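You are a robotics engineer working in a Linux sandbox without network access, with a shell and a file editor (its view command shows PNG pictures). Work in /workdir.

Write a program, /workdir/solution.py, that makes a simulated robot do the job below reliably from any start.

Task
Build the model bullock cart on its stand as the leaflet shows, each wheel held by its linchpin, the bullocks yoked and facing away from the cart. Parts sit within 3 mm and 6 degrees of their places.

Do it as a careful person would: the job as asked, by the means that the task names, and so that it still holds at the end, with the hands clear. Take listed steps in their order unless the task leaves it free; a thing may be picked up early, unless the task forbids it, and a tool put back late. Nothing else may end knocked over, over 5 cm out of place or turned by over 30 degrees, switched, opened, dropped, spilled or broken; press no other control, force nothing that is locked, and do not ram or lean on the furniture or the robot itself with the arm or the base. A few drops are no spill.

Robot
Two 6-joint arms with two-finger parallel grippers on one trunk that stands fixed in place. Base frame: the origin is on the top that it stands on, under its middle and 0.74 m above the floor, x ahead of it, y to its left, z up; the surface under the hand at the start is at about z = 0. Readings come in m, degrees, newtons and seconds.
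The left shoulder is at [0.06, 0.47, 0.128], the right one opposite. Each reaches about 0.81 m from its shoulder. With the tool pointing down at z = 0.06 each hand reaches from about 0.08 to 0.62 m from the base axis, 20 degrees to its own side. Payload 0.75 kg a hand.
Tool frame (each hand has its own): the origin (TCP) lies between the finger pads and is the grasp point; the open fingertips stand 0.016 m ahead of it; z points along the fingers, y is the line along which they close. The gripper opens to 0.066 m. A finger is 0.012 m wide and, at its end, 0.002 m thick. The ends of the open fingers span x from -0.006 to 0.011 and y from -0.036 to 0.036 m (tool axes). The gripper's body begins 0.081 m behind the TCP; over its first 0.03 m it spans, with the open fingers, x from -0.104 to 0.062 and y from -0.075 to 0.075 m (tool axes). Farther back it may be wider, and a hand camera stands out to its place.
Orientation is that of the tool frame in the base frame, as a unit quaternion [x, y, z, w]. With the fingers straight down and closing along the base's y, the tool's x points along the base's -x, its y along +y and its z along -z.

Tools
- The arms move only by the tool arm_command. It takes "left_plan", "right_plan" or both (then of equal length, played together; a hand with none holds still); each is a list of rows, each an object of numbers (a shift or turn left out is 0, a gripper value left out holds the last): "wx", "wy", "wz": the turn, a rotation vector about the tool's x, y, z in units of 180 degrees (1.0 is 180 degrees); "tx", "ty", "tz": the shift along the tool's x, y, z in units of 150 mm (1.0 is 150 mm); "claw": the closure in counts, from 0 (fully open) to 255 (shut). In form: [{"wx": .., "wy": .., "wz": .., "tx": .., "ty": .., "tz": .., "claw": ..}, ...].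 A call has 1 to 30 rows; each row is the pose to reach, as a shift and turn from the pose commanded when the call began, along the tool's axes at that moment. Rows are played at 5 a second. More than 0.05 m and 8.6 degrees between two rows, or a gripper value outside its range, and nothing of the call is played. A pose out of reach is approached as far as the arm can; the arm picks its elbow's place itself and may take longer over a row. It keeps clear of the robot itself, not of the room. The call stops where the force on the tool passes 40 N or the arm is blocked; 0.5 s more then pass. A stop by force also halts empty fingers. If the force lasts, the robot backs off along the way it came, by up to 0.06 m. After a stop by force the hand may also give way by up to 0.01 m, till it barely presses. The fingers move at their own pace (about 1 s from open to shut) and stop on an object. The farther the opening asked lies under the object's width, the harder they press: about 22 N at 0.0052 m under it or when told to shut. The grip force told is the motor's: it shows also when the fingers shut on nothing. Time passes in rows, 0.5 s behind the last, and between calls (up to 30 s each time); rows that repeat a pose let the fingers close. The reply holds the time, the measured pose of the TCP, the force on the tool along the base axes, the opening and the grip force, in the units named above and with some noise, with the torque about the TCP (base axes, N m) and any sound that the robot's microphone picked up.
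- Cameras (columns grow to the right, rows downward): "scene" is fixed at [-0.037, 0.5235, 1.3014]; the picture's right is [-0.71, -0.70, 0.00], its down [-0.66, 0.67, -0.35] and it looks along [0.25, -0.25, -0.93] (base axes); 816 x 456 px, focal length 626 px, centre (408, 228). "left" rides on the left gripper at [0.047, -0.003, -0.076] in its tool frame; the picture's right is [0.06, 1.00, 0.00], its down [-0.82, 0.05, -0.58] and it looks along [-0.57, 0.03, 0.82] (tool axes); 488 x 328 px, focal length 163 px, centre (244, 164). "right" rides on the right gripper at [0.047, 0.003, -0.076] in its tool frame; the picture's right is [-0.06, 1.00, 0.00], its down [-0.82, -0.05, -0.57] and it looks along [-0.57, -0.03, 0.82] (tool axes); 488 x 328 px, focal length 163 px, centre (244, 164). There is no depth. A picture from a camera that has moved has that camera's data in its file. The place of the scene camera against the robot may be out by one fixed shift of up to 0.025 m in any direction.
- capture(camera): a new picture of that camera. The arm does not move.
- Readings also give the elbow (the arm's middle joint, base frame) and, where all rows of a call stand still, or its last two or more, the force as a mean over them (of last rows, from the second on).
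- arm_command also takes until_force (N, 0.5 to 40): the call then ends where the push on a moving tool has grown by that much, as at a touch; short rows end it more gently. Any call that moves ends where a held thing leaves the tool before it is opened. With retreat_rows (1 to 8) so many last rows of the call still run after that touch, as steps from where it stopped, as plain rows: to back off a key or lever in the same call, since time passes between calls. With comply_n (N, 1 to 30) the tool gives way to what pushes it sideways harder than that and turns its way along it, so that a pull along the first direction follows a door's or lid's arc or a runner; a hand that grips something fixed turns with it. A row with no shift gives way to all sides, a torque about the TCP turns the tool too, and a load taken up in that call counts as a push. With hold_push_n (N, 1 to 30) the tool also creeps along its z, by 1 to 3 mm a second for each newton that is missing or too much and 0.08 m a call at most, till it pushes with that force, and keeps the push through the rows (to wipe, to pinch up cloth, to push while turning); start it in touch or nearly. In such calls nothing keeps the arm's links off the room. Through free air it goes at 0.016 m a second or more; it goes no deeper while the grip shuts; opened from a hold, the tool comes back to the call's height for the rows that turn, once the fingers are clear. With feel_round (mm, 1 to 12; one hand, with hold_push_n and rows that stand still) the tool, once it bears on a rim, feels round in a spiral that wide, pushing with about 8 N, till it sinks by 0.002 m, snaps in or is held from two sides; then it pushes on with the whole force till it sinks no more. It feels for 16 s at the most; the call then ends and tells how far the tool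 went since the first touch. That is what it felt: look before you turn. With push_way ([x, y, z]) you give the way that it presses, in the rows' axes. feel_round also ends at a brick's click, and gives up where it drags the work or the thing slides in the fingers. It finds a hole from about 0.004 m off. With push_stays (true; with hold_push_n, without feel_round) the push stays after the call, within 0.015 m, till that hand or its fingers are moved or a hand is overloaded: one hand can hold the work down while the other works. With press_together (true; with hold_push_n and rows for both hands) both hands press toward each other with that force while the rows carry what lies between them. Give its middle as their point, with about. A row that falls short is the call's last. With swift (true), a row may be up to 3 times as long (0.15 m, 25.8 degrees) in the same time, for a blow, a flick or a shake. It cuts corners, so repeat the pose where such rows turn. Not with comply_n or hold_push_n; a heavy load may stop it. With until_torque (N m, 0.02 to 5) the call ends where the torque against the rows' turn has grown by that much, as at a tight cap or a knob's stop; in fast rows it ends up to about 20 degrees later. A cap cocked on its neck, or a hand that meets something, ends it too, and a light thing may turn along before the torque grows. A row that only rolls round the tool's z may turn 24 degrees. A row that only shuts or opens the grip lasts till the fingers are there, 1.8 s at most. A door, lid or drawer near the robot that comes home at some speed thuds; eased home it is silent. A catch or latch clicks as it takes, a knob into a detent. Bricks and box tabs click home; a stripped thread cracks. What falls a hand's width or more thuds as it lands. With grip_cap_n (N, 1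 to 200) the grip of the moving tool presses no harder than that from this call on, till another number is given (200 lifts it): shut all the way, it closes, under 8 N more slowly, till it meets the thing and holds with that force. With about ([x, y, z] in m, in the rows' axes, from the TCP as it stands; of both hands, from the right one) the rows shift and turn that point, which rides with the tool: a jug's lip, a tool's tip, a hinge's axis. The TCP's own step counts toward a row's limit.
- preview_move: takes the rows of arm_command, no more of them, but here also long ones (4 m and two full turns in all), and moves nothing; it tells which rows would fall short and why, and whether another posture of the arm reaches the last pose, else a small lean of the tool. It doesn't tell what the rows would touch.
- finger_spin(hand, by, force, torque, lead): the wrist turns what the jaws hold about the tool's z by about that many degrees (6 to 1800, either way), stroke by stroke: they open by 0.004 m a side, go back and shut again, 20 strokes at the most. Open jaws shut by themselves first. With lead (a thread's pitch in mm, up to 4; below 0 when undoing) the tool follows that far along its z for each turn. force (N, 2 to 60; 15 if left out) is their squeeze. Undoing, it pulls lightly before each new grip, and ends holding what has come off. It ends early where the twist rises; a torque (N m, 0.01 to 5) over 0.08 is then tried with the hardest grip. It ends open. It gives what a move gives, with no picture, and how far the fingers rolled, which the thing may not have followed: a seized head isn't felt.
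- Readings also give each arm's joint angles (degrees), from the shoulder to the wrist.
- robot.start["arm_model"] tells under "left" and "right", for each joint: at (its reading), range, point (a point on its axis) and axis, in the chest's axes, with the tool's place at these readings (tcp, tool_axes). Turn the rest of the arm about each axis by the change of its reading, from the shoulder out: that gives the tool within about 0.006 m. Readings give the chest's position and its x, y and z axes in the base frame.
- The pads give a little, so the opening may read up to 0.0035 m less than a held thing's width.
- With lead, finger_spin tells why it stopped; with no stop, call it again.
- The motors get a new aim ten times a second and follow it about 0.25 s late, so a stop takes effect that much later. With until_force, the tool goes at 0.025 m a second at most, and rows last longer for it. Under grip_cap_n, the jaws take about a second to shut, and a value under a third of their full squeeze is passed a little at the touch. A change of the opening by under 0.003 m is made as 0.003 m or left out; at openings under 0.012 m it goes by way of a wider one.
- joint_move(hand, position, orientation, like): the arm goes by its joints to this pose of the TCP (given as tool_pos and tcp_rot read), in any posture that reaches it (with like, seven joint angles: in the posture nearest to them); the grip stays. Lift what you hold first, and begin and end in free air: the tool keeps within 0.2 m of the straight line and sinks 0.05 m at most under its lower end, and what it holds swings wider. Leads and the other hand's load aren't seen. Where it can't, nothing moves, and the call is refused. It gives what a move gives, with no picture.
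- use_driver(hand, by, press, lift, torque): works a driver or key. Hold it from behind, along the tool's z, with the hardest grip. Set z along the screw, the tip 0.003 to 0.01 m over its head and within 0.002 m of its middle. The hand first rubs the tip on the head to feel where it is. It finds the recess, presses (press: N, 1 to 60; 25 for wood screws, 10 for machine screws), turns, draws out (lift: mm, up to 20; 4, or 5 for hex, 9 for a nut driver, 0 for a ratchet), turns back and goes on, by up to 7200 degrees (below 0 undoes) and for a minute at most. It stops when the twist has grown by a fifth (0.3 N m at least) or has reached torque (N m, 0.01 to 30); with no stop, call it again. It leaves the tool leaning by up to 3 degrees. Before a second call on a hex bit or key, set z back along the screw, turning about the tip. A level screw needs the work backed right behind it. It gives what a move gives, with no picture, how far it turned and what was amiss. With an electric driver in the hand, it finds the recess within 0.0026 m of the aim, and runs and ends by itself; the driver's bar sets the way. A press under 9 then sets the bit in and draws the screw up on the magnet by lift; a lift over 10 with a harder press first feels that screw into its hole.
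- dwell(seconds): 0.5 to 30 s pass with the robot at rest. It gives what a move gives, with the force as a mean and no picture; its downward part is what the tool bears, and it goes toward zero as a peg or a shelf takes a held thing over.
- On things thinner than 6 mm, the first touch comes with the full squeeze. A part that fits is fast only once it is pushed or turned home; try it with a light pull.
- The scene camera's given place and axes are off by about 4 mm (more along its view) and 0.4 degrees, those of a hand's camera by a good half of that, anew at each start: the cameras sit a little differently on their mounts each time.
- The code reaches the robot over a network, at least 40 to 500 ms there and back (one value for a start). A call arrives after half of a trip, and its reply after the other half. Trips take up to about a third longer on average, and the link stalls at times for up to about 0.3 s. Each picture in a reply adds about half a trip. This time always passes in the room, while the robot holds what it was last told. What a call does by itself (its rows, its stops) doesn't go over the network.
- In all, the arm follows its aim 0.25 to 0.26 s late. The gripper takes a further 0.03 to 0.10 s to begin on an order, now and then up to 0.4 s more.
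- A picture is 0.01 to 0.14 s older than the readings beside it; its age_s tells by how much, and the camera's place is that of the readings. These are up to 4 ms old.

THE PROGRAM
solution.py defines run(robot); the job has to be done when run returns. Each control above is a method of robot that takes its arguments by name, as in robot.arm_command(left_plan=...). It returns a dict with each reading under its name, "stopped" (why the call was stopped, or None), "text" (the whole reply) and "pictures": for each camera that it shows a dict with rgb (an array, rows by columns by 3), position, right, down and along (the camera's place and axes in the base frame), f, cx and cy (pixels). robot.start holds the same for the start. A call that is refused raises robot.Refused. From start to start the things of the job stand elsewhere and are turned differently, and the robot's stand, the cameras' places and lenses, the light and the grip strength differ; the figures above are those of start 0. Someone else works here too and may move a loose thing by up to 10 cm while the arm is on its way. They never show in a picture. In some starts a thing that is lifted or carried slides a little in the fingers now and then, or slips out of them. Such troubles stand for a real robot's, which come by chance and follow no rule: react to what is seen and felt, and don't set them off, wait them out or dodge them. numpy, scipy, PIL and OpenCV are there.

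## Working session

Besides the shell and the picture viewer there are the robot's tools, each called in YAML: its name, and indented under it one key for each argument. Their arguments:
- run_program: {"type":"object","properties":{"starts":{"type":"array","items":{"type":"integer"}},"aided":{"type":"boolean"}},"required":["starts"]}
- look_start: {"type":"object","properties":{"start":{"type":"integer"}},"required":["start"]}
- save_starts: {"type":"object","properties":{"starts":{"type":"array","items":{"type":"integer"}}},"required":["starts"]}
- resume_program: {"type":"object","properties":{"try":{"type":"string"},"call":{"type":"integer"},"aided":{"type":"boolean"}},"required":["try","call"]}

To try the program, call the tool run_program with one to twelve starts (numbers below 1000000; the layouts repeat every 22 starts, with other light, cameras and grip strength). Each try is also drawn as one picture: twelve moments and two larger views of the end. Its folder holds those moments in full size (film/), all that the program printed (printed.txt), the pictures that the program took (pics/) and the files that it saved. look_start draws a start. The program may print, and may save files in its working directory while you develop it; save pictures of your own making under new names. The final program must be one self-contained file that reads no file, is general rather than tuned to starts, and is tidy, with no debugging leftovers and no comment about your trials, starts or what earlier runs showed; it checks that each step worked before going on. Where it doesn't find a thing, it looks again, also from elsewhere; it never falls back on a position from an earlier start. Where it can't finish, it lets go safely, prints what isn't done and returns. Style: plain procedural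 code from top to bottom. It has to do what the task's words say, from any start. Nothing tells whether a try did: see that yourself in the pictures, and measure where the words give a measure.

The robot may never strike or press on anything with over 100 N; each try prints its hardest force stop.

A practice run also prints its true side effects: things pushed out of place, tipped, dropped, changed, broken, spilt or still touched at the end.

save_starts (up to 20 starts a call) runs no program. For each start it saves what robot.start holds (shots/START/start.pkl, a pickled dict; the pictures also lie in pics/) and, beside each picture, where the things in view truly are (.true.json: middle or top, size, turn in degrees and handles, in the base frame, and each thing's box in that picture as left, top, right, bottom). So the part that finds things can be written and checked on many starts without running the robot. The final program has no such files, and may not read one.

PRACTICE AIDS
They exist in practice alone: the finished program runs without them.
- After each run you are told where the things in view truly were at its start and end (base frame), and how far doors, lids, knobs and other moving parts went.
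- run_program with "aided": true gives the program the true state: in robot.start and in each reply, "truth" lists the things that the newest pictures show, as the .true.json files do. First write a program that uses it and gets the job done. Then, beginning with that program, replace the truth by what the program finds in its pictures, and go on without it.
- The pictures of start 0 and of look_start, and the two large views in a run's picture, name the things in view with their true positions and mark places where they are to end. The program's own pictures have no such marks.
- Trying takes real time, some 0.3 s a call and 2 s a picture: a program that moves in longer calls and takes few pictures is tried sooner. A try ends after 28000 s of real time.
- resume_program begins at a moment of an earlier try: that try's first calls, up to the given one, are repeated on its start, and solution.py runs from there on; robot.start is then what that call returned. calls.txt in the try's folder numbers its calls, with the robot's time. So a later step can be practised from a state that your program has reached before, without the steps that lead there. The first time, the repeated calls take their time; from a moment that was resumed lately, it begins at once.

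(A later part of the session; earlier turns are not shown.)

```bash
cd /workdir && cat src/p1_geometry.py src/p2_shapes.py src/p4_filter.py
```

```text
import itertools
from contextlib import suppress
from functools import lru_cache
from operator import attrgetter, itemgetter
from types import SimpleNamespace

import cv2
import numpy as np
from numpy.linalg import inv, norm
from scipy.spatial import cKDTree
from scipy.spatial.transform import Rotation


class Record(SimpleNamespace):
    """Named values. A record equals only itself."""
    __eq__, __ne__, __hash__ = object.__eq__, object.__ne__, object.__hash__


# ---------------------------------------------------------------- poses

MM, DEG = 1e-3, np.pi / 180
X, Y, Z = np.eye(3)


def frame(place=(0, 0, 0), axes=np.eye(3)):
    pose = np.eye(4)
    pose[:3, :3], pose[:3, 3] = axes, place
    return pose


def turn(axis, angle):
    return frame(axes=cv2.Rodrigues(np.asarray(axis, float) * angle)[0])


def from_twist(twist):
    return frame(twist[:3], cv2.Rodrigues(np.array(twist[3:], float))[0])


def to_twist(pose):
    return np.r_[pose[:3, 3], Rotation.from_matrix(pose[:3, :3]).as_rotvec()]


def adjoint(pose):
    """Carries a twist from the pose's own axes into its parent's."""
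    out = np.kron(np.eye(2), pose[:3, :3])
    out[:3, 3:] = np.cross(pose[:3, 3], pose[:3, :3].T).T
    return out


def apply(pose, points):
    return np.asarray(points) @ pose[:3, :3].T + pose[:3, 3]


def unit(vector):
    return vector / (norm(vector, axis=-1, keepdims=True) + 1e-12)


def spread(mm, degrees):
    """The covariance of a twist with these standard deviations."""
    return np.diag(np.r_[np.broadcast_to(mm, 3) * MM, np.broadcast_to(degrees, 3) * DEG] ** 2)


# ---------------------------------------------------------------- arm kinematics

SHOULDER = {"left": np.array([0.06, 0.47, 0.128]), "right": np.array([0.06, -0.47, 0.128])}
UPPER_ARM, FOREARM, HAND_LENGTH = np.array([0.06, 0, 0.3]), 0.3, 0.1997
FLANGE = turn(Y, np.pi / 2)[:3, :3]


def linkage(side, q):
    """The tool's pose, and a point on and the direction of each joint's axis."""
    axes, directions = np.eye(3), []
    points = [SHOULDER[side]]
    links = (0 * X, UPPER_ARM, FOREARM * X, 0 * X, 0 * X, HAND_LENGTH * X)
    for angle, axis, link in zip(q, (Z, Y, Y, X, Y, X), links):
        directions.append(axes @ axis)
        axes = axes @ cv2.Rodrigues(axis * angle)[0]
        points.append(points[-1] + axes @ link)
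    return frame(points[-1], axes @ FLANGE), np.array(points[:-1]), np.array(directions)


def tool_at(side, q):
    return linkage(side, q)[0]


def jacobian(side, q):
    """The tool's twist, in its own axes, for a turn of each joint."""
    tool, points, directions = linkage(side, q)
    axes = tool[:3, :3]
    return np.hstack([np.cross(directions, tool[:3, 3] - points) @ axes, directions @ axes]).T


def joints_at(side, tool):
    """Elbow-up joint angles for one tool pose or an array of them."""
    tx, ty, tz, place = (tool[..., :3, k] for k in range(4))
    wrist = place - HAND_LENGTH * tz - SHOULDER[side]
    far, upper = norm(wrist, axis=-1), norm(UPPER_ARM)
    rise = np.arcsin(wrist[..., 2] / far)
    at_shoulder = np.arccos(np.clip((upper**2 + far**2 - FOREARM**2) / (2 * upper * far), -1, 1))
    at_wrist = np.arccos(np.clip((FOREARM**2 + far**2 - upper**2) / (2 * FOREARM * far), -1, 1))
    waist, pitch = np.arctan2(wrist[..., 1], wrist[..., 0]), at_wrist - rise
    shoulder = np.arctan2(UPPER_ARM[2], UPPER_ARM[0]) - rise - at_shoulder
    along = np.stack([np.cos(waist) * np.cos(pitch), np.sin(waist) * np.cos(pitch), -np.sin(pitch)], -1)
    across = np.stack([-np.sin(waist), np.cos(waist), 0 * waist], -1)
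    roll = np.arctan2((across * tz).sum(-1), (np.cross(across, along) * tz).sum(-1))
    bend = np.arccos(np.clip((along * tz).sum(-1), -1, 1))
    spin = np.arctan2((along * ty).sum(-1), -(along * tx).sum(-1))
    return np.stack([waist, shoulder, pitch - shoulder, roll, bend, spin], -1)


# ---------------------------------------------------------------- convex solids
# A solid is given, in millimetres, as a stack of rings with equally many corners.


def box(x0, x1, y0, y1, z0, z1):
    return np.array([[(x0, y0, z), (x1, y0, z), (x1, y1, z), (x0, y1, z)] for z in (z0, z1)], float)


def lathe(outline, at=(0, 0, 0), axis=2, corners=20):
    """A round solid from (radius, height) pairs."""
    a = np.arange(corners) * 2 * np.pi / corners
    rings = np.array([np.c_[r * np.cos(a), r * np.sin(a), np.full(corners, h)] for r, h in outline])
    return np.roll(rings, axis + 1, -1) + at


def egg(at, radii, pitch=0):
    a = np.linspace(0.2, np.pi - 0.2, 8)
    ball = lathe(zip(np.sin(a), -np.cos(a)), axis=0, corners=14)
    return apply(turn(Y, pitch * DEG), ball * radii) + at


def rod(start, end, start_radius, end_radius):
    way = np.subtract(end, start)
    axes = Rotation.align_vectors([way], [Z])[0].as_matrix()
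    return apply(frame(start, axes), lathe([(start_radius, 0), (end_radius, norm(way))], corners=8))


def convex(rings):
    """The planes of a solid, and its edges with the normals of the faces at either side."""
    here = np.asarray(rings, float) * MM
    beside = np.roll(here, -1, 1)
    count, corners = here.shape[:2]
    middle = here.mean((0, 1))
    normals = np.vstack([np.cross(beside[1:] - here[:-1], here[1:] - beside[:-1]).reshape(-1, 3),
                         np.cross(here, beside).sum(1)[[0, -1]]])
    on_face = np.vstack([(here[1:] + here[:-1] + beside[1:] + beside[:-1]).reshape(-1, 3) / 4,
                         here.mean(1)[[0, -1]]])
    normals = unit(normals) * np.sign(((on_face - middle) * normals).sum(1))[:, None]
    sides = np.arange((count - 1) * corners).reshape(-1, corners)
    faces = np.vstack([np.full(corners, sides.size), sides, np.full(corners, sides.size + 1)])
    return Record(rings=here, normals=normals, offsets=(normals * on_face).sum(1),
                  middle=middle, radius=norm(here - middle, axis=2).max(),
                  starts=np.vstack([here.reshape(-1, 3), here[:-1].reshape(-1, 3)]),
                  ends=np.vstack([beside.reshape(-1, 3), here[1:].reshape(-1, 3)]),
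                  face_a=normals[np.r_[faces[:-1].ravel(), sides.ravel()]],
                  face_b=normals[np.r_[faces[1:].ravel(), np.roll(sides, 1, 1).ravel()]])


def surface_points(rings, spacing):
    """Points that cover the surface of a solid."""
    ends = [np.broadcast_to(rings[k].mean(0), rings[:1].shape) for k in (0, -1)]
    grid = np.vstack([ends[0], rings, ends[1]])
    grid = np.hstack([grid, grid[:, :1]])
    for _ in range(2):
        steps = np.ceil(norm(np.diff(grid, axis=0), axis=2).max(1) / spacing).astype(int)
        strips = [np.linspace(a, b, n, endpoint=False) for a, b, n in zip(grid, grid[1:], steps)]
        grid = np.vstack(strips + [grid[-1:]]).swapaxes(0, 1)
    points = grid.reshape(-1, 3)
    return points[np.unique(np.round(points / spacing * 1.3), axis=0, return_index=True)[1]]


SMOOTH, CREASE, MOUTH = range(3)


def shape(*pieces):
    """A rigid shape from (paint, rings, holes...) pieces. One without paint only blocks the view."""
    solids, edges = [], []
    for paint, rings, *holes in pieces:
        solid = convex(rings)
        solid.paint, solid.holes = paint, [convex(hole) for hole in holes]
        solids.append(solid)
        for body in ([solid] + solid.holes if paint else []):
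            faces = np.array([body.face_a, body.face_b])
            kind = np.where(faces.prod(0).sum(1) < 0.6, CREASE, SMOOTH)
            on_surface = ((body.starts + body.ends) / 2 @ solid.normals.T - solid.offsets).max(1) > -0.05 * MM
            if body is not solid:
                kind[:] = MOUTH
                faces *= np.where(abs(faces @ body.normals[-1]) > 0.9, 1, -1)[..., None]
            columns = body.starts, body.ends, *faces, kind, np.full(len(kind), paint)
            edges.append([column[on_surface] for column in columns])
    starts, ends, face_a, face_b, kind, paint = map(np.concatenate, zip(*edges))
    middles, radii = np.array([s.middle for s in solids]), np.array([s.radius for s in solids])
    corners = np.vstack([s.rings.reshape(-1, 3) for s in solids])
    middle = (corners.min(0) + corners.max(0)) / 2
    return Record(solids=solids, middles=middles, radii=radii, corners=corners, middle=middle,
                  radius=norm(corners - middle, axis=1).max(), starts=starts, ends=ends,
                  face_a=face_a, face_b=face_b, kind=kind, paint=paint)


# ---------------------------------------------------------------- shapes (millimetres)
# The stand's frame is the cart's: x points from the axle to the bullocks and y to the cart's left.

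SIDES = (1, -1)
AXLE_X, AXLE_Z, PIN_Y = -65, 58, 60
PEGS_X, YOKE_X = (-88, -45), 97.6


def peg(x, radius, foot, top):
    return "brown", lathe([(radius, foot), (radius, top - 2), (radius - 1, top)], (x, 0, 0))


def spindle(side):
    outline = [(5, 34 * side), (5, 65 * side), (2.6, 70 * side)]
    return "steel", lathe(outline, (AXLE_X, 0, AXLE_Z), axis=1, corners=12)


STAND = shape(
    ("grey", box(-135, 135, -80, 80, 2, 16), *[box(41.4, 102.6, 20.4 * s, 43.6 * s, 8, 16) for s in SIDES]),
    ("black", box(-90, -30, -7.2, 7.2, 16, 50)),
    ("brown", box(-100, -20, -18, 18, 50, 68)),
    ("brown", box(-73, -57, -34, 34, 50, 67)),
    *[spindle(s) for s in SIDES], *[peg(x, 3.8, 68, 79.5) for x in PEGS_X])
BOARD = shape(("pine", box(-140, 140, -130, 130, 0, 14)))
LEAFLET = shape(("white", apply(turn(Y, 35.8 * DEG), box(-2, 0, -240, 240, 0, 326))))
WHEEL = shape(
    ("red", lathe([(10.4, -10), (10.4, 10)]), lathe([(5.3, -10), (5.3, 10)])),
    ("tyre", lathe([(40, -4), (40, 4)], corners=48), lathe([(33, -4), (33, 4)], corners=48)),
    ("", lathe([(32, -1.5), (32, 1.5)])))
PIN = shape(
    ("brass", lathe([(0.5, 0), (1.15, 2.2), (1.15, 12.7)])),
    ("brass", lathe([(2.75, 12.7), (2.75, 19.9)])),
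    ("brass", lathe([(2.9, 19.9), (6, 23), (6, 34.1), (3.1, 37.1)])))
DOLL = shape(
    ("green", lathe([(5.8, 0), (7, 1.4), (7, 22.5), (6.5, 25), (3.8, 28.3)])),
    ("skin", egg((0, 0, 32.6), (5.7, 5.9, 5.9), 90)),
    ("green", egg((0, 0, 37.5), (3.6, 6.7, 6.7), 90)))
YOKE = shape(
    ("orange", box(-6.5, 6.5, -50, 50, 0, 10), lathe([(4, 0), (4, 10)])),
    *[("orange", egg((0, 51 * s, 5), (5.5, 5.3, 5.2))) for s in SIDES])
BED = shape(
    ("yellow", box(-125, 0, -28, 28, 0, 12), *[box(-117.8, -32.3, 18.9 * s, 25.1 * s, 4, 12) for s in SIDES],
     *[lathe([(4.7, 0), (4.7, 12)], (x, 0, 0)) for x in PEGS_X], lathe([(7.7, 4), (7.7, 12)], (-14, 0, 0))),
    ("yellow", box(-1, 106.3, -5.9, 5.9, 0.2, 11.9)),
    peg(YOKE_X, 3.5, 12, 26.1))
RAIL = shape(
    ("blue", box(-46.1, 46.1, -2.35, 2.35, 36, 42.7)),
    ("blue", box(-42, 42, -2.35, 2.35, 0.2, 12.1)),
    *[("blue", box(x - 2.9, x + 2.9, -1.8, 1.8, 12.1, 36)) for x in np.linspace(-38.4, 38.4, 7)])


def bullock(coat):
    pieces = [("pink", egg((-8.2, 0, 55.2), (13.1, 13.2, 14.3))),
              ("green", box(-29.8, 29.8, -11, 11, 0.2, 7.4)),
              (coat, egg((-3.9, 0, 51.9), (32.2, 12.6, 16.3))),
              (coat, egg((4.1, 0, 69), (8, 6.1, 8.1))),
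              (coat, egg((26, 0, 60.1), (14.9, 7.6, 11.2))),
              (coat, egg((45.1, 0, 64.1), (11.9, 7.2, 7.9), 35)),
              (coat, rod((-33, 0, 55.7), (-38.7, 0, 44.9), 1.1, 1.1)),
              (coat, rod((-38.7, 0, 44.9), (-37.8, 0, 27.4), 1.1, 1.1))]
    for s in SIDES:
        pieces += [(coat, rod((x, 5.9 * s, 7.4), (x, 6.5 * s, 46), 2.8, 4.4)) for x in (-23.9, 17.4)]
        pieces += [(coat, egg((40.1, 9.6 * s, 66), (1.5, 3.9, 2))),
                   ("orange", rod((41.2, 3 * s, 68.2), (41.1, 8 * s, 76.8), 2.1, 1.6)),
                   ("orange", rod((41.1, 8 * s, 76.8), (42.1, 6 * s, 86), 1.6, 0.6))]
    return shape(*pieces)


# The hand, in the tool's frame. The middle of a fingertip's edge is at TIP.
TIP = np.array([3.7, 0, 15.7])


def finger_ring(z, outer=None):
    back = TIP[2] - z
    near, far, inner, outer = -1.4 - 0.36 * back, 8.9 + 0.19 * back, 0.1 * back - 0.1, outer or 0.8 + 0.48 * back
    return [(near, inner, z), (far, inner, z), (far, outer, z), (near, outer, z)]


FINGER_END = np.array([finger_ring(TIP[2]), finger_ring(-25)])
FINGER_ROOT = [np.array([finger_ring(-25), finger_ring(-42, 25), finger_ring(-58, 25)]),
               lathe([(10, 7.3), (10, 26.5)], (16, 0, -50.5), axis=1, corners=12), box(-19, 18.5, 7.6, 26, -81, -57)]
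PALM = [box(-25, 20, -78, 78, -103, -74), box(-105, -25, -22, 22, -135, -88), box(-32, 32, -32, 32, -200, -103)]
CAMERA_BOX = box(20, 60, -12, 12, -111, -74)


def hand_shape(gap):
    pieces = [("black", FINGER_END)] + [("", rings) for rings in FINGER_ROOT]
    fingers = [(paint, (rings + Y * gap / 2 / MM) * (1, s, 1)) for s in SIDES for paint, rings in pieces]
    return shape(*fingers, *[("", rings) for rings in PALM])


def balls(solids, spacing, radius):
    """Balls (x, y, z, radius) in metres that cover some solids."""
    points = np.vstack([surface_points(rings, spacing) for rings in solids])
    return np.c_[points, np.full(len(points), radius)] * MM


FINGER_BALLS = np.vstack([balls([np.array([finger_ring(TIP[2]), finger_ring(0)])], 3, 0),
                          balls([np.array([finger_ring(0), finger_ring(-25)])], 5, 1.5), balls(FINGER_ROOT, 12, 5)])
PALM_BALLS = balls(PALM + [CAMERA_BOX], 20, 10)
BASE_BALLS = balls([lathe([(105, 0), (105, 7)]), lathe([(75, 7), (75, 80)]), lathe([(50, 80), (50, 180)])], 7, 0)


def hand_balls(gap):
    finger = FINGER_BALLS + (0, gap / 2, 0, 0)
    return np.vstack([finger, finger * (1, -1, 1, 1), PALM_BALLS])


def skin(form):
    """Balls that cover a shape, closer together on its small solids and along its sharp edges."""
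    sharp = form.kind == CREASE
    lines = [np.linspace(a, b, int(norm(a - b) / (2 * MM)), endpoint=False)
             for a, b in zip(form.starts[sharp], form.ends[sharp])]
    faces = [balls([solid.rings / MM], np.clip(solid.radius / MM / 12, 2.5, 7), 0) for solid in form.solids]
    return np.vstack(faces + [np.c_[line, np.zeros(len(line))] for line in lines])


# ---------------------------------------------------------------- what is where
# One Kalman filter holds the pose of every body (hands, cameras, things) and the errors of the
# joint readings. A body's pose is kept in the frame of its parent: a hand, the stand or none.

world = Record()
WOBBLE = spread(0.3, 0.12)


def new_states(doubt):
    size = len(world.doubt)
    world.doubt = np.pad(world.doubt, (0, 6))
    world.doubt[size:, size:] = doubt
    return slice(size, size + 6)


def new_body(name, form, pose, doubt, parent=None):
    body = Record(name=name, form=form, pose=pose, parent=parent, slot=new_states(doubt),
                  side=None, known=True, misses=0)
    world.bodies.append(body)
    return body


def locate(body):
    """A body's pose in the base frame, and its twist per unit of each state of the filter."""
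    above, slope = locate(body.parent) if body.parent else (frame(), np.zeros((6, len(world.doubt))))
    if body.side:
        above = tool_at(body.side, body.joints + body.offsets)
        slope[:, body.offset_slot] = jacobian(body.side, body.joints + body.offsets)
    slope = adjoint(inv(body.pose)) @ slope
    slope[:, body.slot] += np.eye(6)
    return above @ body.pose, slope


def place_of(body):
    return locate(body)[0]


def relative(base, body):
    """As locate, but in the frame of another body."""
    (base_pose, base_slope), (pose, slope) = locate(base), locate(body)
    pose = inv(base_pose) @ pose
    return pose, slope - adjoint(inv(pose)) @ base_slope


def shift_states(change):
    for body in world.bodies:
        body.pose = body.pose @ from_twist(change[body.slot])
        if body.side:
            body.offsets = body.offsets + change[body.offset_slot]


def blend(measure, matrix, vector):
    """Takes in normal equations for a twist; measure() gives that twist and its slope."""
    done = np.zeros(len(world.doubt))
    for _ in range(3):
        twist, slope = measure()
        gain = world.doubt @ slope.T @ inv(np.eye(6) + matrix @ slope @ world.doubt @ slope.T)
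        change = gain @ (vector + matrix @ (slope @ done - twist))
        shift_states(change - done)
        done = change
    doubt = world.doubt - gain @ matrix @ slope @ world.doubt
    world.doubt = (doubt + doubt.T) / 2


def own_doubt(body, doubt, about):
    """A doubt that is given in the frame about, in the body's own frame."""
    carry = adjoint(inv(place_of(body)) @ about)
    return carry @ doubt @ carry.T


def loosen(body, doubt):
    world.doubt[body.slot, body.slot] += doubt


def attach(body, parent):
    """Makes a body, where it is now, ride with a new parent."""
    body.pose, slope = relative(parent, body) if parent else locate(body)
    body.parent = parent
    carry = np.eye(len(world.doubt))
    carry[body.slot] = slope
    world.doubt = carry @ world.doubt @ carry.T


def set_joints(arm, joints):
    """New readings. The part of their error that depends on the posture fades into a new one."""
    kept = np.exp(-abs(joints - arm.joints).sum() / 1.0 - 0.01)
    arm.joints, arm.pose = joints, from_twist(kept * to_twist(arm.pose))
    world.doubt[arm.slot] *= kept
    world.doubt[:, arm.slot] *= kept
    world.doubt[arm.slot, arm.slot] += (1 - kept**2) * WOBBLE


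def take_fit(picture, body, fit):
    """Takes a fit into the filter, trusting it no further than the model and the lens allow."""
    middle = fit.edges.points.mean(0)
    distance = norm(middle) / MM
    sight = frame(middle, Rotation.align_vectors([middle], [Z])[0].as_matrix())
    carry = adjoint(inv(fit.anchor) @ sight)
    floor = carry @ spread(distance * np.array([6e-4, 6e-4, 2e-3]), 0.08) @ carry.T
    weight = 1 / (1 + fit.count / 300)
    soften = inv(np.eye(6) + weight * fit.matrix @ floor) * weight

    def measure():
        pose, slope = relative(picture.arm.camera, body)
        return to_twist(inv(fit.anchor) @ pose), slope

    blend(measure, soften @ fit.matrix, soften @ fit.vector)


def blockers_in(picture, but):
    """The shapes, with their poses in the camera's frame, that may hide the body but."""
    view = inv(place_of(picture.arm.camera))
    return [(body.form, view @ place_of(body)) for body in world.bodies
            if body.form and body.known and body is not but]


def best_fit(picture, form, expected, doubt, blockers):
    """The best fit of a shape within a doubt, or None if too little of it would be in view."""
    edges = outline(picture, form, expected, blockers)
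    if len(edges.uv) < 10:
        return None
    wide = np.percentile(((edges.slope @ doubt) * edges.slope).sum(1), 90) ** 0.5
    starts = [expected] * int(wide < 3) + (rough_fits(picture, form, expected, doubt, blockers) if wide > 0.8 else [])
    fits = [fit for fit in (fine_fit(picture, form, start, expected, doubt, blockers) for start in starts) if fit]
    for fit in fits:
        off = to_twist(inv(expected @ frame(form.middle)) @ fit.pose @ frame(form.middle))
        off = adjoint(frame(form.middle)) @ off
        fit.surprise = off @ np.linalg.solve(doubt + spread(0.1, 0.05), off)
        fit.score = (fit.merit - CHANCE_MERIT) * min(fit.edges.weight.sum() / edges.weight.sum(), 1.25)
        fit.score -= fit.surprise / 300
        fit.evidence = (fit.merit - CHANCE_MERIT) * fit.edges.weight.sum() ** 0.5 - 1
    return max(fits, key=lambda fit: fit.score, default=None)


def fit_body(picture, body, extra=0):
    """Fits a body near where the filter expects it, give or take an extra doubt."""
    expected, slope = relative(picture.arm.camera, body)
    return best_fit(picture, body.form, expected, slope @ world.doubt @ slope.T + extra, blockers_in(picture, body))
```

```bash
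cd /workdir && cat src/p5_motion.py src/p6_looking.py
```

```text
# ---------------------------------------------------------------- room and reach

# The robot's trunk stops each waist at the side where it stands.
LIMITS = {"left": np.array([[-75, -95, -58, -165, 14, -170], [150, 64, 84, 165, 121, 170]]) * DEG,
          "right": np.array([[-150, -95, -58, -165, 14, -170], [75, 64, 84, 165, 121, 170]]) * DEG}
LEEWAY = 1 * DEG
# The robot keeps the knuckles about this far from the axis of their arm's base.
KEEP_OUT, KNUCKLES = 122 * MM, np.array([(3, 35, -45), (3, -35, -45)]) * MM
ROOMY, CLUTTER = 25 * MM, 60 * MM


def strain(arm, tools, leeway=0.0):
    """A cost for each tool pose that grows near the arm's limits and is infinite beyond them."""
    q = joints_at(arm.side, tools) - arm.offsets
    spare = np.minimum(q - LIMITS[arm.side][0], LIMITS[arm.side][1] - q)
    cost = 0.6 * np.exp(-np.maximum(spare, 0) / (8 * DEG)).sum(-1) + 0.15 * q[..., 3] ** 2
    knuckles = KNUCKLES @ tools[..., :2, :3].swapaxes(-1, -2) + tools[..., None, :2, 3] - SHOULDER[arm.side][:2]
    cost += np.exp((KEEP_OUT - norm(knuckles, axis=-1).min(-1)) / (8 * MM))
    return np.where((spare < -leeway).any(-1), np.inf, cost)


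def moved(pose, cover):
    return np.c_[apply(pose, cover[:, :3]), cover[:, 3]]


def link_balls(side, q):
    """Balls along the upper arm and the forearm."""
    points = linkage(side, q)[1]
    middles = np.vstack([np.linspace(points[1], points[2], 9)[3:], np.linspace(points[2], points[4], 9)])
    return np.c_[middles, np.full(len(middles), 38 * MM)]


def load_balls(arm, gap=None):
    """Balls that cover the hand and what it holds, in the tool's frame."""
    hand = hand_balls(arm.gap if gap is None else gap)
    return np.vstack([hand, moved(arm.held.pose, arm.held.cover)]) if arm.held else hand


def obstacles(but=None, arm=None):
    """The things that no hand holds, the arms' bases and an arm with its next poses, as points and as slabs."""
    covers = [moved(place_of(body), body.cover) for body in world.things
              if body.known and body is not but and body.parent not in world.arms and body.form is not BOARD]
    covers += [moved(frame(shoulder * (1, 1, 0)), BASE_BALLS) for shoulder in SHOULDER.values()]
    points = [cover[:, :3] for cover in covers]
    if arm:
        links = link_balls(arm.side, arm.joints + arm.offsets)
        shell = surface_points(egg((0, 0, 0), (38, 38, 38)), 15) * MM
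        points.append((links[:, None, :3] + shell).reshape(-1, 3))
        points += [apply(tool, load_balls(arm)[:, :3]) for tool in [place_of(arm)] + arm.bound_for]
    return Record(tree=cKDTree(np.vstack(points), balanced_tree=False, compact_nodes=False), floor=0,
                  slabs=[(inv(place_of(mark)), mark.form.solids[0]) for mark in world.landmarks if mark.known])


def clearances(scene, poses, cover, floor=0.0, clutter=-1.0):
    """How far, up to ROOMY, some balls are at each pose from the obstacles, a floor and clutter beside the boards."""
    points = cover[:, :3] @ poses[..., :3, :3].swapaxes(-1, -2) + poses[..., None, :3, 3]
    apart = scene.tree.query(points, distance_upper_bound=ROOMY + cover[:, 3].max())[0]
    for inward, slab in scene.slabs:
        apart = np.minimum(apart, (apply(inward, points) @ slab.normals.T - slab.offsets).max(-1))
    beside = (points[..., 1] < world.span[0]) | (points[..., 1] > world.span[1])
    height = points[..., 2] - np.maximum(np.where(beside, clutter, -1), floor + scene.floor)
    return np.minimum(np.minimum(apart, height) - cover[:, 3], ROOMY)


def room(scene, poses, cover, floor=0.0):
    """The least clearance at each pose for a move that need not go near anything."""
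    return clearances(scene, poses, cover, max(floor, world.floor), CLUTTER).min(-1)


# ---------------------------------------------------------------- moving an arm
# A soft joint droops under its load and trails its command by some slack. It stops at the same
# place again only if it arrives the same way, so fine moves end with a run-up of the joints.

RUN_UP = np.array([1.0, 2.0, 1.6, 1.8, 1.8, 1.8]) * DEG
MOST_LAG = 0.9 * DEG
SHOULDER_ONLY = np.eye(6)[1]
FULL_GAP = 66 * MM


class Trouble(Exception):
    """Anything that goes wrong."""


class Setback(Trouble):
    """A step that did not work out and may be tried again."""


class Loss(Trouble):
    """A part has fallen out of the fingers."""


class Defeat(Trouble):
    """Something that keeps the job from being finished."""


def softness(arm, q):
    """Each joint's droop and slack in this posture, from the levers of the hand and the elbow."""
    tool, points, directions = linkage(arm.side, q)
    levers = (np.cross(apply(tool, -0.12 * Z) - points, -Z) * directions).sum(1)
    elbow = np.cross(points[2] - points[1], -Z) @ directions[1]
    droop = levers * (0, 1.97, 1.46, 5.3, 2.4, 0) + 1.04 * elbow * SHOULDER_ONLY
    slack = abs(levers) * (0, 1.72, 0.2, 1.2, 0.4, 0) + (0.125, 0.01, 0.34, 0.134, 0.19, 0.18)
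    return droop * DEG, slack * DEG


def take_readings(reply):
    for arm in world.arms:
        axes = Rotation.from_quat(reply[arm.side + "_tcp_rot"]).as_matrix()
        joints = joints_at(arm.side, frame(reply[arm.side + "_tool_pos"], axes))
        if abs(joints - arm.joints).max() > 0:
            set_joints(arm, joints)
        arm.gap = max(reply[arm.side + "_finger_gap"], 0)
        arm.form = hand_shape(arm.gap)


def plan_for(arm, path, gap):
    """The argument that takes an arm through some commanded joint angles."""
    back = inv(tool_at(arm.side, arm.command))
    claw = {} if gap is None else {"claw": int(np.clip(round(255 * (1 - gap / FULL_GAP)), 0, 255))}
    twists = [to_twist(back @ tool_at(arm.side, q)) / np.repeat([0.15, np.pi], 3) for q in path]
    return {arm.side + "_plan": [dict(zip(("tx", "ty", "tz", "wx", "wy", "wz"), t.tolist()), **claw) for t in twists]}


def play(arm, corners, gap=None, **options):
    """Commands a row, or more for a long step, for each set of joint angles. Tells whether all were played."""
    path = [q for a, b in zip([arm.command, *corners], corners) for q in steps_between(arm, a, b, 0.04, 7.7 * DEG)]
    for first in range(0, len(path), 30):
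        piece = path[first:first + 30]
        try:
            reply = world.robot.arm_command(**plan_for(arm, piece, gap), **options)
        except world.robot.Refused:
            return False
        take_readings(reply)
        arm.command = piece[-1]
        if reply["stopped"] or "out of reach" in reply["text"]:
            renew_command(arm)
            heed_stop(arm, reply["stopped"] or "")
            return False
    return True


def lose(arm):
    part, arm.held = arm.held, None
    attach(part, None)
    part.known = False


def heed_stop(arm, reason):
    world.knocks += "passed its limit" in reason
    if world.knocks > 5:
        raise Defeat("the arms keep meeting something unseen")
    if arm.held and "left the tool" in reason:
        lose(arm)
        raise Loss("the part has slipped out of the %s hand" % arm.side)


def renew_command(arm):
    """Commands the arm anew, in absolute terms, to about where it is."""
    arm.command = command_for(arm, arm.joints)
    tool = tool_at(arm.side, arm.command)
    with suppress(world.robot.Refused):
        take_readings(world.robot.joint_move(hand=arm.side, position=tool[:3, 3].tolist(),
                                             orientation=Rotation.from_matrix(tool[:3, :3]).as_quat().tolist()))


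def readings_for(arm, tool):
    """The joint readings at which the tool truly has this pose."""
    return joints_at(arm.side, tool @ inv(arm.pose)) - arm.offsets


def command_for(arm, readings, ways=0):
    """The command at which the joints stop at these readings when they arrive in these directions."""
    droop, slack = softness(arm, np.reshape(readings, (-1, 6))[-1])
    return np.asarray(readings) - droop - arm.lag.mean(0) + ways * (slack + (arm.lag[1] - arm.lag[0]) / 2)


def arrival_ways(arm, line):
    """The direction in which each joint is to arrive at the end of a line of readings."""
    usual = np.r_[-np.sign(SHOULDER[arm.side][1]), np.ones(5)]
    return np.where(np.ptp(line, axis=0) == 0, usual, np.sign(line[-1] - line[-2]))


def allowed(arm, lines):
    """Asks the robot whether it would let the hand, as wide open as it is now, run up along some lines."""
    path = list(np.linspace(arm.command, lines[0][0], 6)[1:])
    for line in lines:
        path += list(command_for(arm, [line[0] - arrival_ways(arm, line) * RUN_UP, line[-1]]))
    return "robot's body" not in world.robot.preview_move(**plan_for(arm, path, None))["text"]


def set_gap(arm, gap, rows=4, **options):
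    """Works the fingers, with the arm no longer pushing in any direction."""
    play(arm, [command_for(arm, arm.joints)] * rows, gap, **options)


def tools_along(arm, path):
    return np.array([tool_at(arm.side, q + arm.offsets) for q in path])


def steps_between(arm, start, end, length, angle):
    """Joint angles from start (left out) to end, in tool steps of about this length and angle at most."""
    tools = tools_along(arm, np.linspace(start, end, 9))
    steps = np.array([to_twist(inv(a) @ b) for a, b in zip(tools, tools[1:])])
    count = 8 * max(norm(steps[:, :3], axis=1).max() / length, norm(steps[:, 3:], axis=1).max() / angle)
    return list(np.linspace(start, end, int(count) + 2)[1:])


def route_is_clear(arm, scene, corners):
    """Whether a path keeps clear; near its ends it may be as tight as they are."""
    if np.isinf(strain(arm, tools_along(arm, corners[1:]), LEEWAY)).any():
        return False
    path = corners[:1] + [q for a, b in zip(corners, corners[1:]) for q in steps_between(arm, a, b, 0.015, 5 * DEG)]
    tools, cover = tools_along(arm, path), load_balls(arm)
    from_ends = norm(tools[:, None, :3, 3] - tools[[0, -1], :3, 3], axis=2)
    for floors in ((), (world.floor, CLUTTER)):
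        clear = clearances(scene, tools, cover, *floors).min(-1)
        if (clear < np.minimum((clear[[0, -1]] - 3 * MM + 0.15 * from_ends).min(1), 18 * MM)).any():
            return False
    return room(scene, frame(), np.vstack([link_balls(arm.side, q + arm.offsets) for q in path[1::3]])) > 0


def travel(arm, tool):
    """Goes to a pose round the obstacles, to within the joints' slack."""
    scene, chance = obstacles(arm=arm.other), world.chance
    here, goal = place_of(arm), readings_for(arm, tool)
    for attempt in range(60):
        corners = [arm.joints]
        for end in (here, tool)[:2 * (attempt > 0)]:
            aside = chance.normal(size=3) * 0.03 * (attempt > 8) - end[:3, 2] * 0.04 * (attempt % 2 == 0)
            corners.append(readings_for(arm, frame(aside + Z * 0.018 * (attempt % 9 + 1)) @ end))
        if attempt > 20:
            corners.insert(2, readings_for(arm, arm.home) + chance.normal(size=6) * 0.15)
        corners = corners[:1] + [np.clip(corner, *LIMITS[arm.side]) for corner in corners[1:]] + [goal]
        if route_is_clear(arm, scene, corners):
            break
    else:
        raise Setback("no clear way for the %s arm" % arm.side)
    arm.lag, arm.run_ups = arm.lag * np.exp(-abs(goal - arm.joints).max() / (25 * DEG)), 0
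    path = [arm.command]
    for corner in corners[1:]:
        path += steps_between(arm, path[-1], command_for(arm, corner), 0.03 if arm.held else 0.04, 7.5 * DEG)
        path.append(path[-1])
    if not play(arm, path[1:]):
        raise Setback("the %s arm was stopped on its way" % arm.side)


def park(arm):
    if norm(place_of(arm)[:3, 3] - arm.home[:3, 3]) > 0.03:
        travel(arm, arm.home)
        renew_command(arm)


def travel_to_any(arm, tools):
    for tool in tools:
        with suppress(Setback):
            travel(arm, tool)
            return True
    return False


def line_between(arm, start, end, step=5 * MM):
    """Joint readings along a straight line of tool poses. Joints that would hardly turn are kept still."""
    twist = to_twist(inv(start) @ end)
    parts = np.linspace(0, 1, int(max(norm(twist[:3]) / step, norm(twist[3:]) / (3 * DEG))) + 2)
    line = np.array([readings_for(arm, start @ from_twist(twist * part)) for part in parts])
    return np.where(np.ptp(line, axis=0) < 0.12 * DEG, line[-1], line)


def follow(arm, line):
    """Moves along a line of readings, taking up the slack of each joint just before it is to turn."""
    ways = np.sign(np.diff(line, axis=0))
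    commands = list(command_for(arm, line, np.vstack([ways, ways[-1]])))
    return play(arm, commands + commands[-1:])


def shift(arm, way):
    """Moves the hand straight by a short way in the base frame."""
    here = place_of(arm)
    return follow(arm, line_between(arm, here, frame(way) @ here))


def dip(arm, tool):
    """The turn of the shoulder alone that lowers the tool by a millimetre."""
    return SHOULDER_ONLY * MM / norm((tool[:3, 3] - SHOULDER[arm.side])[:2])


def off_line(arm, line, points, along, joints=None):
    """How far some points of the hand are from the end of a line, with a weight for the way along it."""
    joints = arm.joints if joints is None else joints
    here, before, end = (apply(tool_at(arm.side, q), points) for q in (joints, line[-2], line[-1]))
    way = unit(end - before)
    return norm(here - end - (1 - along) * way * ((here - end) * way).sum(1, keepdims=True), axis=1).max()


def settle(arm, line, points, along, tolerance, rounds=8):
    """Runs up along a line of readings, and again, until some points of the hand end within the tolerance."""
    still, slack, ways = np.ptp(line, axis=0) == 0, softness(arm, line[-1])[1], arrival_ways(arm, line)
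    for attempt in range(rounds):
        shares = [off_line(arm, line, points, along, line[-1] + error) for error in np.diag(arm.joints - line[-1])]
        again = ~still | (np.array(shares) > 0.4 * tolerance)
        aims = command_for(arm, line, ways)
        aims[2:] -= 0.7 * slack * still
        path = steps_between(arm, arm.command, aims[0] - ways * 2 * slack, 0.015, 6 * DEG)
        path += [aims[0] - ways * RUN_UP * part for part in (1, 1, 0.5)] + list(aims) + [aims[-1]]
        if not play(arm, np.where(again, path, arm.command)):
            raise Setback("the %s arm was stopped near its goal" % arm.side)
        error = np.clip(arm.joints - line[-1], -1.5 * DEG, 1.5 * DEG) * again
        change = error / min(1 + 0.5 * arm.run_ups, 4) * np.where([ways > 0, ways < 0], 1, 0.7)
        arm.lag, arm.run_ups = np.clip(arm.lag + change, -MOST_LAG, MOST_LAG), arm.run_ups + 1
        note("settle", attempt, off_line(arm, line, points, along) / MM, (arm.joints - line[-1]) / DEG, ways * again)
        if off_line(arm, line, points, along) < tolerance * (1 + 0.08 * attempt):
            break
        if attempt > 1 and off_line(arm, line, points, along) > 3.5 * MM:
            raise Setback("something is in the way of the %s hand" % arm.side)


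# ---------------------------------------------------------------- looking

MOUNTS = {"left": from_twist([0.04705, -0.0027, -0.0752, -0.48996, -0.46076, 1.45931]),
          "right": from_twist([0.04705, 0.0028, -0.0766, -0.46829, -0.49793, 1.57509])}
MOUNT_DOUBT, READING_DOUBT = spread(2, 0.3), np.diag((np.array([1.5, 1, 1, 4, 1.2, 1.5]) * DEG) ** 2)
CLEAR_RAY = unit(np.array([-0.2, 0, 1]))


def upright(x, y, z, heading=0):
    """A tool pose with the fingers down."""
    return frame((x, y, z)) @ turn(Z, heading * DEG) @ turn(Y, np.pi)


def set_up(robot):
    world.robot, world.chance, world.doubt = robot, np.random.default_rng(1), np.zeros((0, 0))
    world.bodies, world.things, world.arms = [], [], []
    world.floor, world.span, world.knocks, world.uneven = 0, (-1, 1), 0, cKDTree([(0, 0)])
    for side, s in zip(SHOULDER, SIDES):
        arm = new_body(side, None, frame(), WOBBLE)
        arm.side, arm.held, arm.bound_for, arm.home = side, None, [], upright(0.27, 0.42 * s, 0.2)
        arm.joints, arm.offsets, arm.lag, arm.run_ups = np.zeros(6), np.zeros(6), np.zeros((2, 6)), 0
        arm.offset_slot = new_states(READING_DOUBT)
        arm.camera = new_body(side + " camera", None, MOUNTS[side], MOUNT_DOUBT, arm)
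        world.arms.append(arm)
    take_readings(robot.start)
    for arm, other in zip(world.arms, world.arms[::-1]):
        arm.other = other
        renew_command(arm)
        arm.lens = as_picture(arm, robot.start["pictures"][arm.side])


def new_thing(name, form, twins=(frame(),), rests=[(0, 0, 0)]):
    body = new_body(name, form, frame(), spread(1, 1))
    body.known, body.cover, body.twins = False, skin(form), np.array(twins)
    body.rests = resting_poses(form, body.twins, rests)
    world.things.append(body)
    return body


def put(body, pose, doubt, parent=None):
    """Forgets where a thing was and takes it to be at this pose, with a doubt given in the base's axes."""
    world.doubt[body.slot], world.doubt[:, body.slot] = 0, 0
    body.pose, body.parent, body.known = pose, parent, True
    loosen(body, own_doubt(body, doubt, frame(middle_of(body))))


def postures():
    return [(arm.joints, arm.form) for arm in world.arms]


def as_picture(arm, shot):
    return Record(arm=arm, postures=postures(), rgb=np.ascontiguousarray(shot["rgb"], np.uint8), f=shot["f"],
                  centre=np.array([shot["cx"], shot["cy"]]) - 0.5)


def take_picture(arm):
    return as_picture(arm, world.robot.capture(camera=arm.side)["pictures"][arm.side])


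def own_hand(arm):
    """The hand as it blocks the view of its own camera."""
    return arm.form, inv(arm.camera.pose)


def middle_of(body):
    return apply(place_of(body), body.form.middle)


def share_in_view(picture, body):
    """The share of a body that is in the picture and not behind the fingers."""
    points = apply(relative(picture.arm.camera, body)[0], body.cover[::7, :3])
    return (in_frame(picture, pixels(picture, points)) & ~hidden(*own_hand(picture.arm), points)).mean()


SLID, JOGGED, SLIPPED = spread((2.5, 2.5, 0), (0, 0, 1.2)), spread(1.5, 3), spread((1.3, 0.4, 1.3), (1.3, 4, 1.3))
ROCKING = adjoint(frame(7.7 * MM * Z)) @ np.r_[0, 0, 0, 5 * DEG * Y]


def likely_shift(body):
    """The doubt of a body that was disturbed. A held one mostly slides down between the pads."""
    if body.form is PIN and body.parent is world.stand:
        return spread((0.15, 0.15, 0.8), 0.4) + np.outer(ROCKING, ROCKING)
    if body.parent in world.arms:
        tool = place_of(body.parent)
        down = np.r_[tool[2, :3] * (1, 0, 1) * 2 * MM, 0, 0, 0]
        return own_doubt(body, SLIPPED + np.outer(down, down), tool @ frame((TIP - 5 * Z) * MM))
    return own_doubt(body, SLID if body in world.landmarks else JOGGED, frame(middle_of(body)))


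def disturb(body, size):
    loosen(body, likely_shift(body) * size**2)


def is_sound(fit):
    return bool(fit.count >= 15 and fit.surprise < 45 and fit.support > max(0.5, 0.48 - 0.55 * fit.evidence))


def outdoes(fit, other):
    """Whether a fit from farther afield is so much better that the body must have moved."""
    margin = 0.025 + 0.4 / len(fit.edges.uv) ** 0.5
    return fit.score > other.score + margin and (fit.support > other.support + 0.03 or not is_sound(other))


def see(picture, body, enough=0.93):
    """Fits a body, farther afield till enough of its outline is borne out, and takes that in. None: not in view."""
    best, extra = None, 0
    for wider in (0, 1, 3.5):
        fit = fit_body(picture, body, likely_shift(body) * wider**2)
        if fit and (not best or outdoes(fit, best)):
            best, extra = fit, likely_shift(body) * wider**2
        if not best or is_sound(best) * (1 if best.merit > 0.72 else best.support) >= enough:
            break
    good = best and is_sound(best)
    log_fit(picture, body, best, good, extra)
    if good:
        loosen(body, extra)
        take_fit(picture, body, best)
        body.misses = 0
    elif best and best.edges.weight.sum() > 40:
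        body.misses += 1
    return good


def placed_picture(arm, body):
    """A new picture for a body, with the camera placed by the landmarks and by the hand that holds the body."""
    picture = take_picture(arm)
    for mark in world.landmarks + [world.bed] * world.bed.done:
        if mark.known and mark is not body:
            see(picture, mark, 0.6 if mark.form is BOARD else 0.85)
    if body is arm.other.held:
        see(picture, arm.other, 0)
    return picture


def look(arm, body, enough=0.93):
    return see(placed_picture(arm, body), body, enough)


def views_of(arm, point, distances, steepest, flattest):
    """Tool poses, the easiest first, from which the camera looks past the fingers at a point."""
    chance, count = world.chance, 2500
    angles = np.c_[chance.uniform(0, 360, count), 180 - chance.uniform(steepest, flattest, count),
                   chance.uniform(0, 360, count)]
    tools = np.tile(frame(), (count, 1, 1))
    tools[:, :3, :3] = Rotation.from_euler("ZYZ", angles, degrees=True).as_matrix()
    seen_at = arm.camera.pose[:3, 3] + CLEAR_RAY * chance.uniform(*distances, (count, 1))
    tools[:, :3, 3] = point - (tools[:, :3, :3] @ seen_at[..., None])[..., 0]
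    costs = strain(arm, tools) + 0.25 * abs(joints_at(arm.side, tools) - arm.joints).max(1)
    costs[norm((tools[:, :3, 3] - SHOULDER[arm.side])[:, :2], axis=1) < 0.17] = np.inf
    order = np.argsort(costs)[:min(200, np.isfinite(costs).sum())]
    scene = obstacles(arm=arm.other if arm.other.held else None)
    order = order[room(scene, tools[order], load_balls(arm), 0.02) > 16 * MM]
    return tools[order], costs[order]


def view_gain(arm, tool, body, ahead):
    """How much a picture from this pose would tell of a body, once that and its holder have moved ahead."""
    view = inv(tool @ arm.camera.pose)
    others = [other for other in world.things if other.known and other is not body]
    blockers = [own_hand(arm)] + [(other.form, view @ place_of(other)) for other in others]
    if arm.other.held:
        blockers.append((arm.other.form, view @ ahead @ place_of(arm.other)))
    edges = outline(arm.lens, body.form, view @ ahead @ place_of(body), blockers)
    weight = edges.weight.copy()
    for other in set(others) & set(world.parts) - {getattr(body, "base", None)}:
        weight[hidden(other.form, view @ place_of(other), edges.points * 3)] *= 0.15
    doubt = world.doubt[body.slot, body.slot] + 0.03 * likely_shift(body)
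    return np.linalg.slogdet(np.eye(6) + 5 * doubt @ (edges.slope.T * weight) @ edges.slope)[1]


def good_views(arm, body, distances, ahead=frame()):
    """The tool poses from which an empty hand's camera would learn most about a body."""
    tools, costs = (column[:45] for column in views_of(arm, apply(ahead, middle_of(body)), distances, 10, 100))
    gains = np.array([view_gain(arm, tool, body, ahead) for tool in tools])
    useful = np.flatnonzero(gains > 2)
    note("views", arm.side, body.name, len(useful), len(tools), float(gains.max(initial=0)), distances)
    return tools[useful[np.argsort(1.5 * costs[useful] - gains[useful])[:3]]]


def free_arms(point):
    """The arms that hold nothing, the nearest to a point first."""
    return sorted((arm for arm in world.arms if not arm.held), key=lambda arm: norm(point - SHOULDER[arm.side]))


def view_of(body):
    """A picture of a body from a good place, if a free hand can get to one."""
    near = 0.1 + 0.5 * body.form.radius
    for distances, arm in itertools.product(((near, near + 0.06), (0.2, 0.3)), free_arms(middle_of(body))):
        tools = good_views(arm, body, distances)
        if len(tools) and not arm.other.held:
            park(arm.other)
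        if travel_to_any(arm, tools):
            return placed_picture(arm, body)
    return None


def inspect(body):
    """Looks at a body from a good place. Tells whether it was seen."""
    picture = view_of(body)
    return picture and see(picture, body)


def vagueness(body, base, points):
    """The largest standard deviation of some points of a body against a base."""
    slopes = [adjoint(frame(-point))[:3] @ relative(base, body)[1] for point in points]
    return max(np.linalg.eigvalsh(slope @ world.doubt @ slope.T)[-1] for slope in slopes) ** 0.5
```

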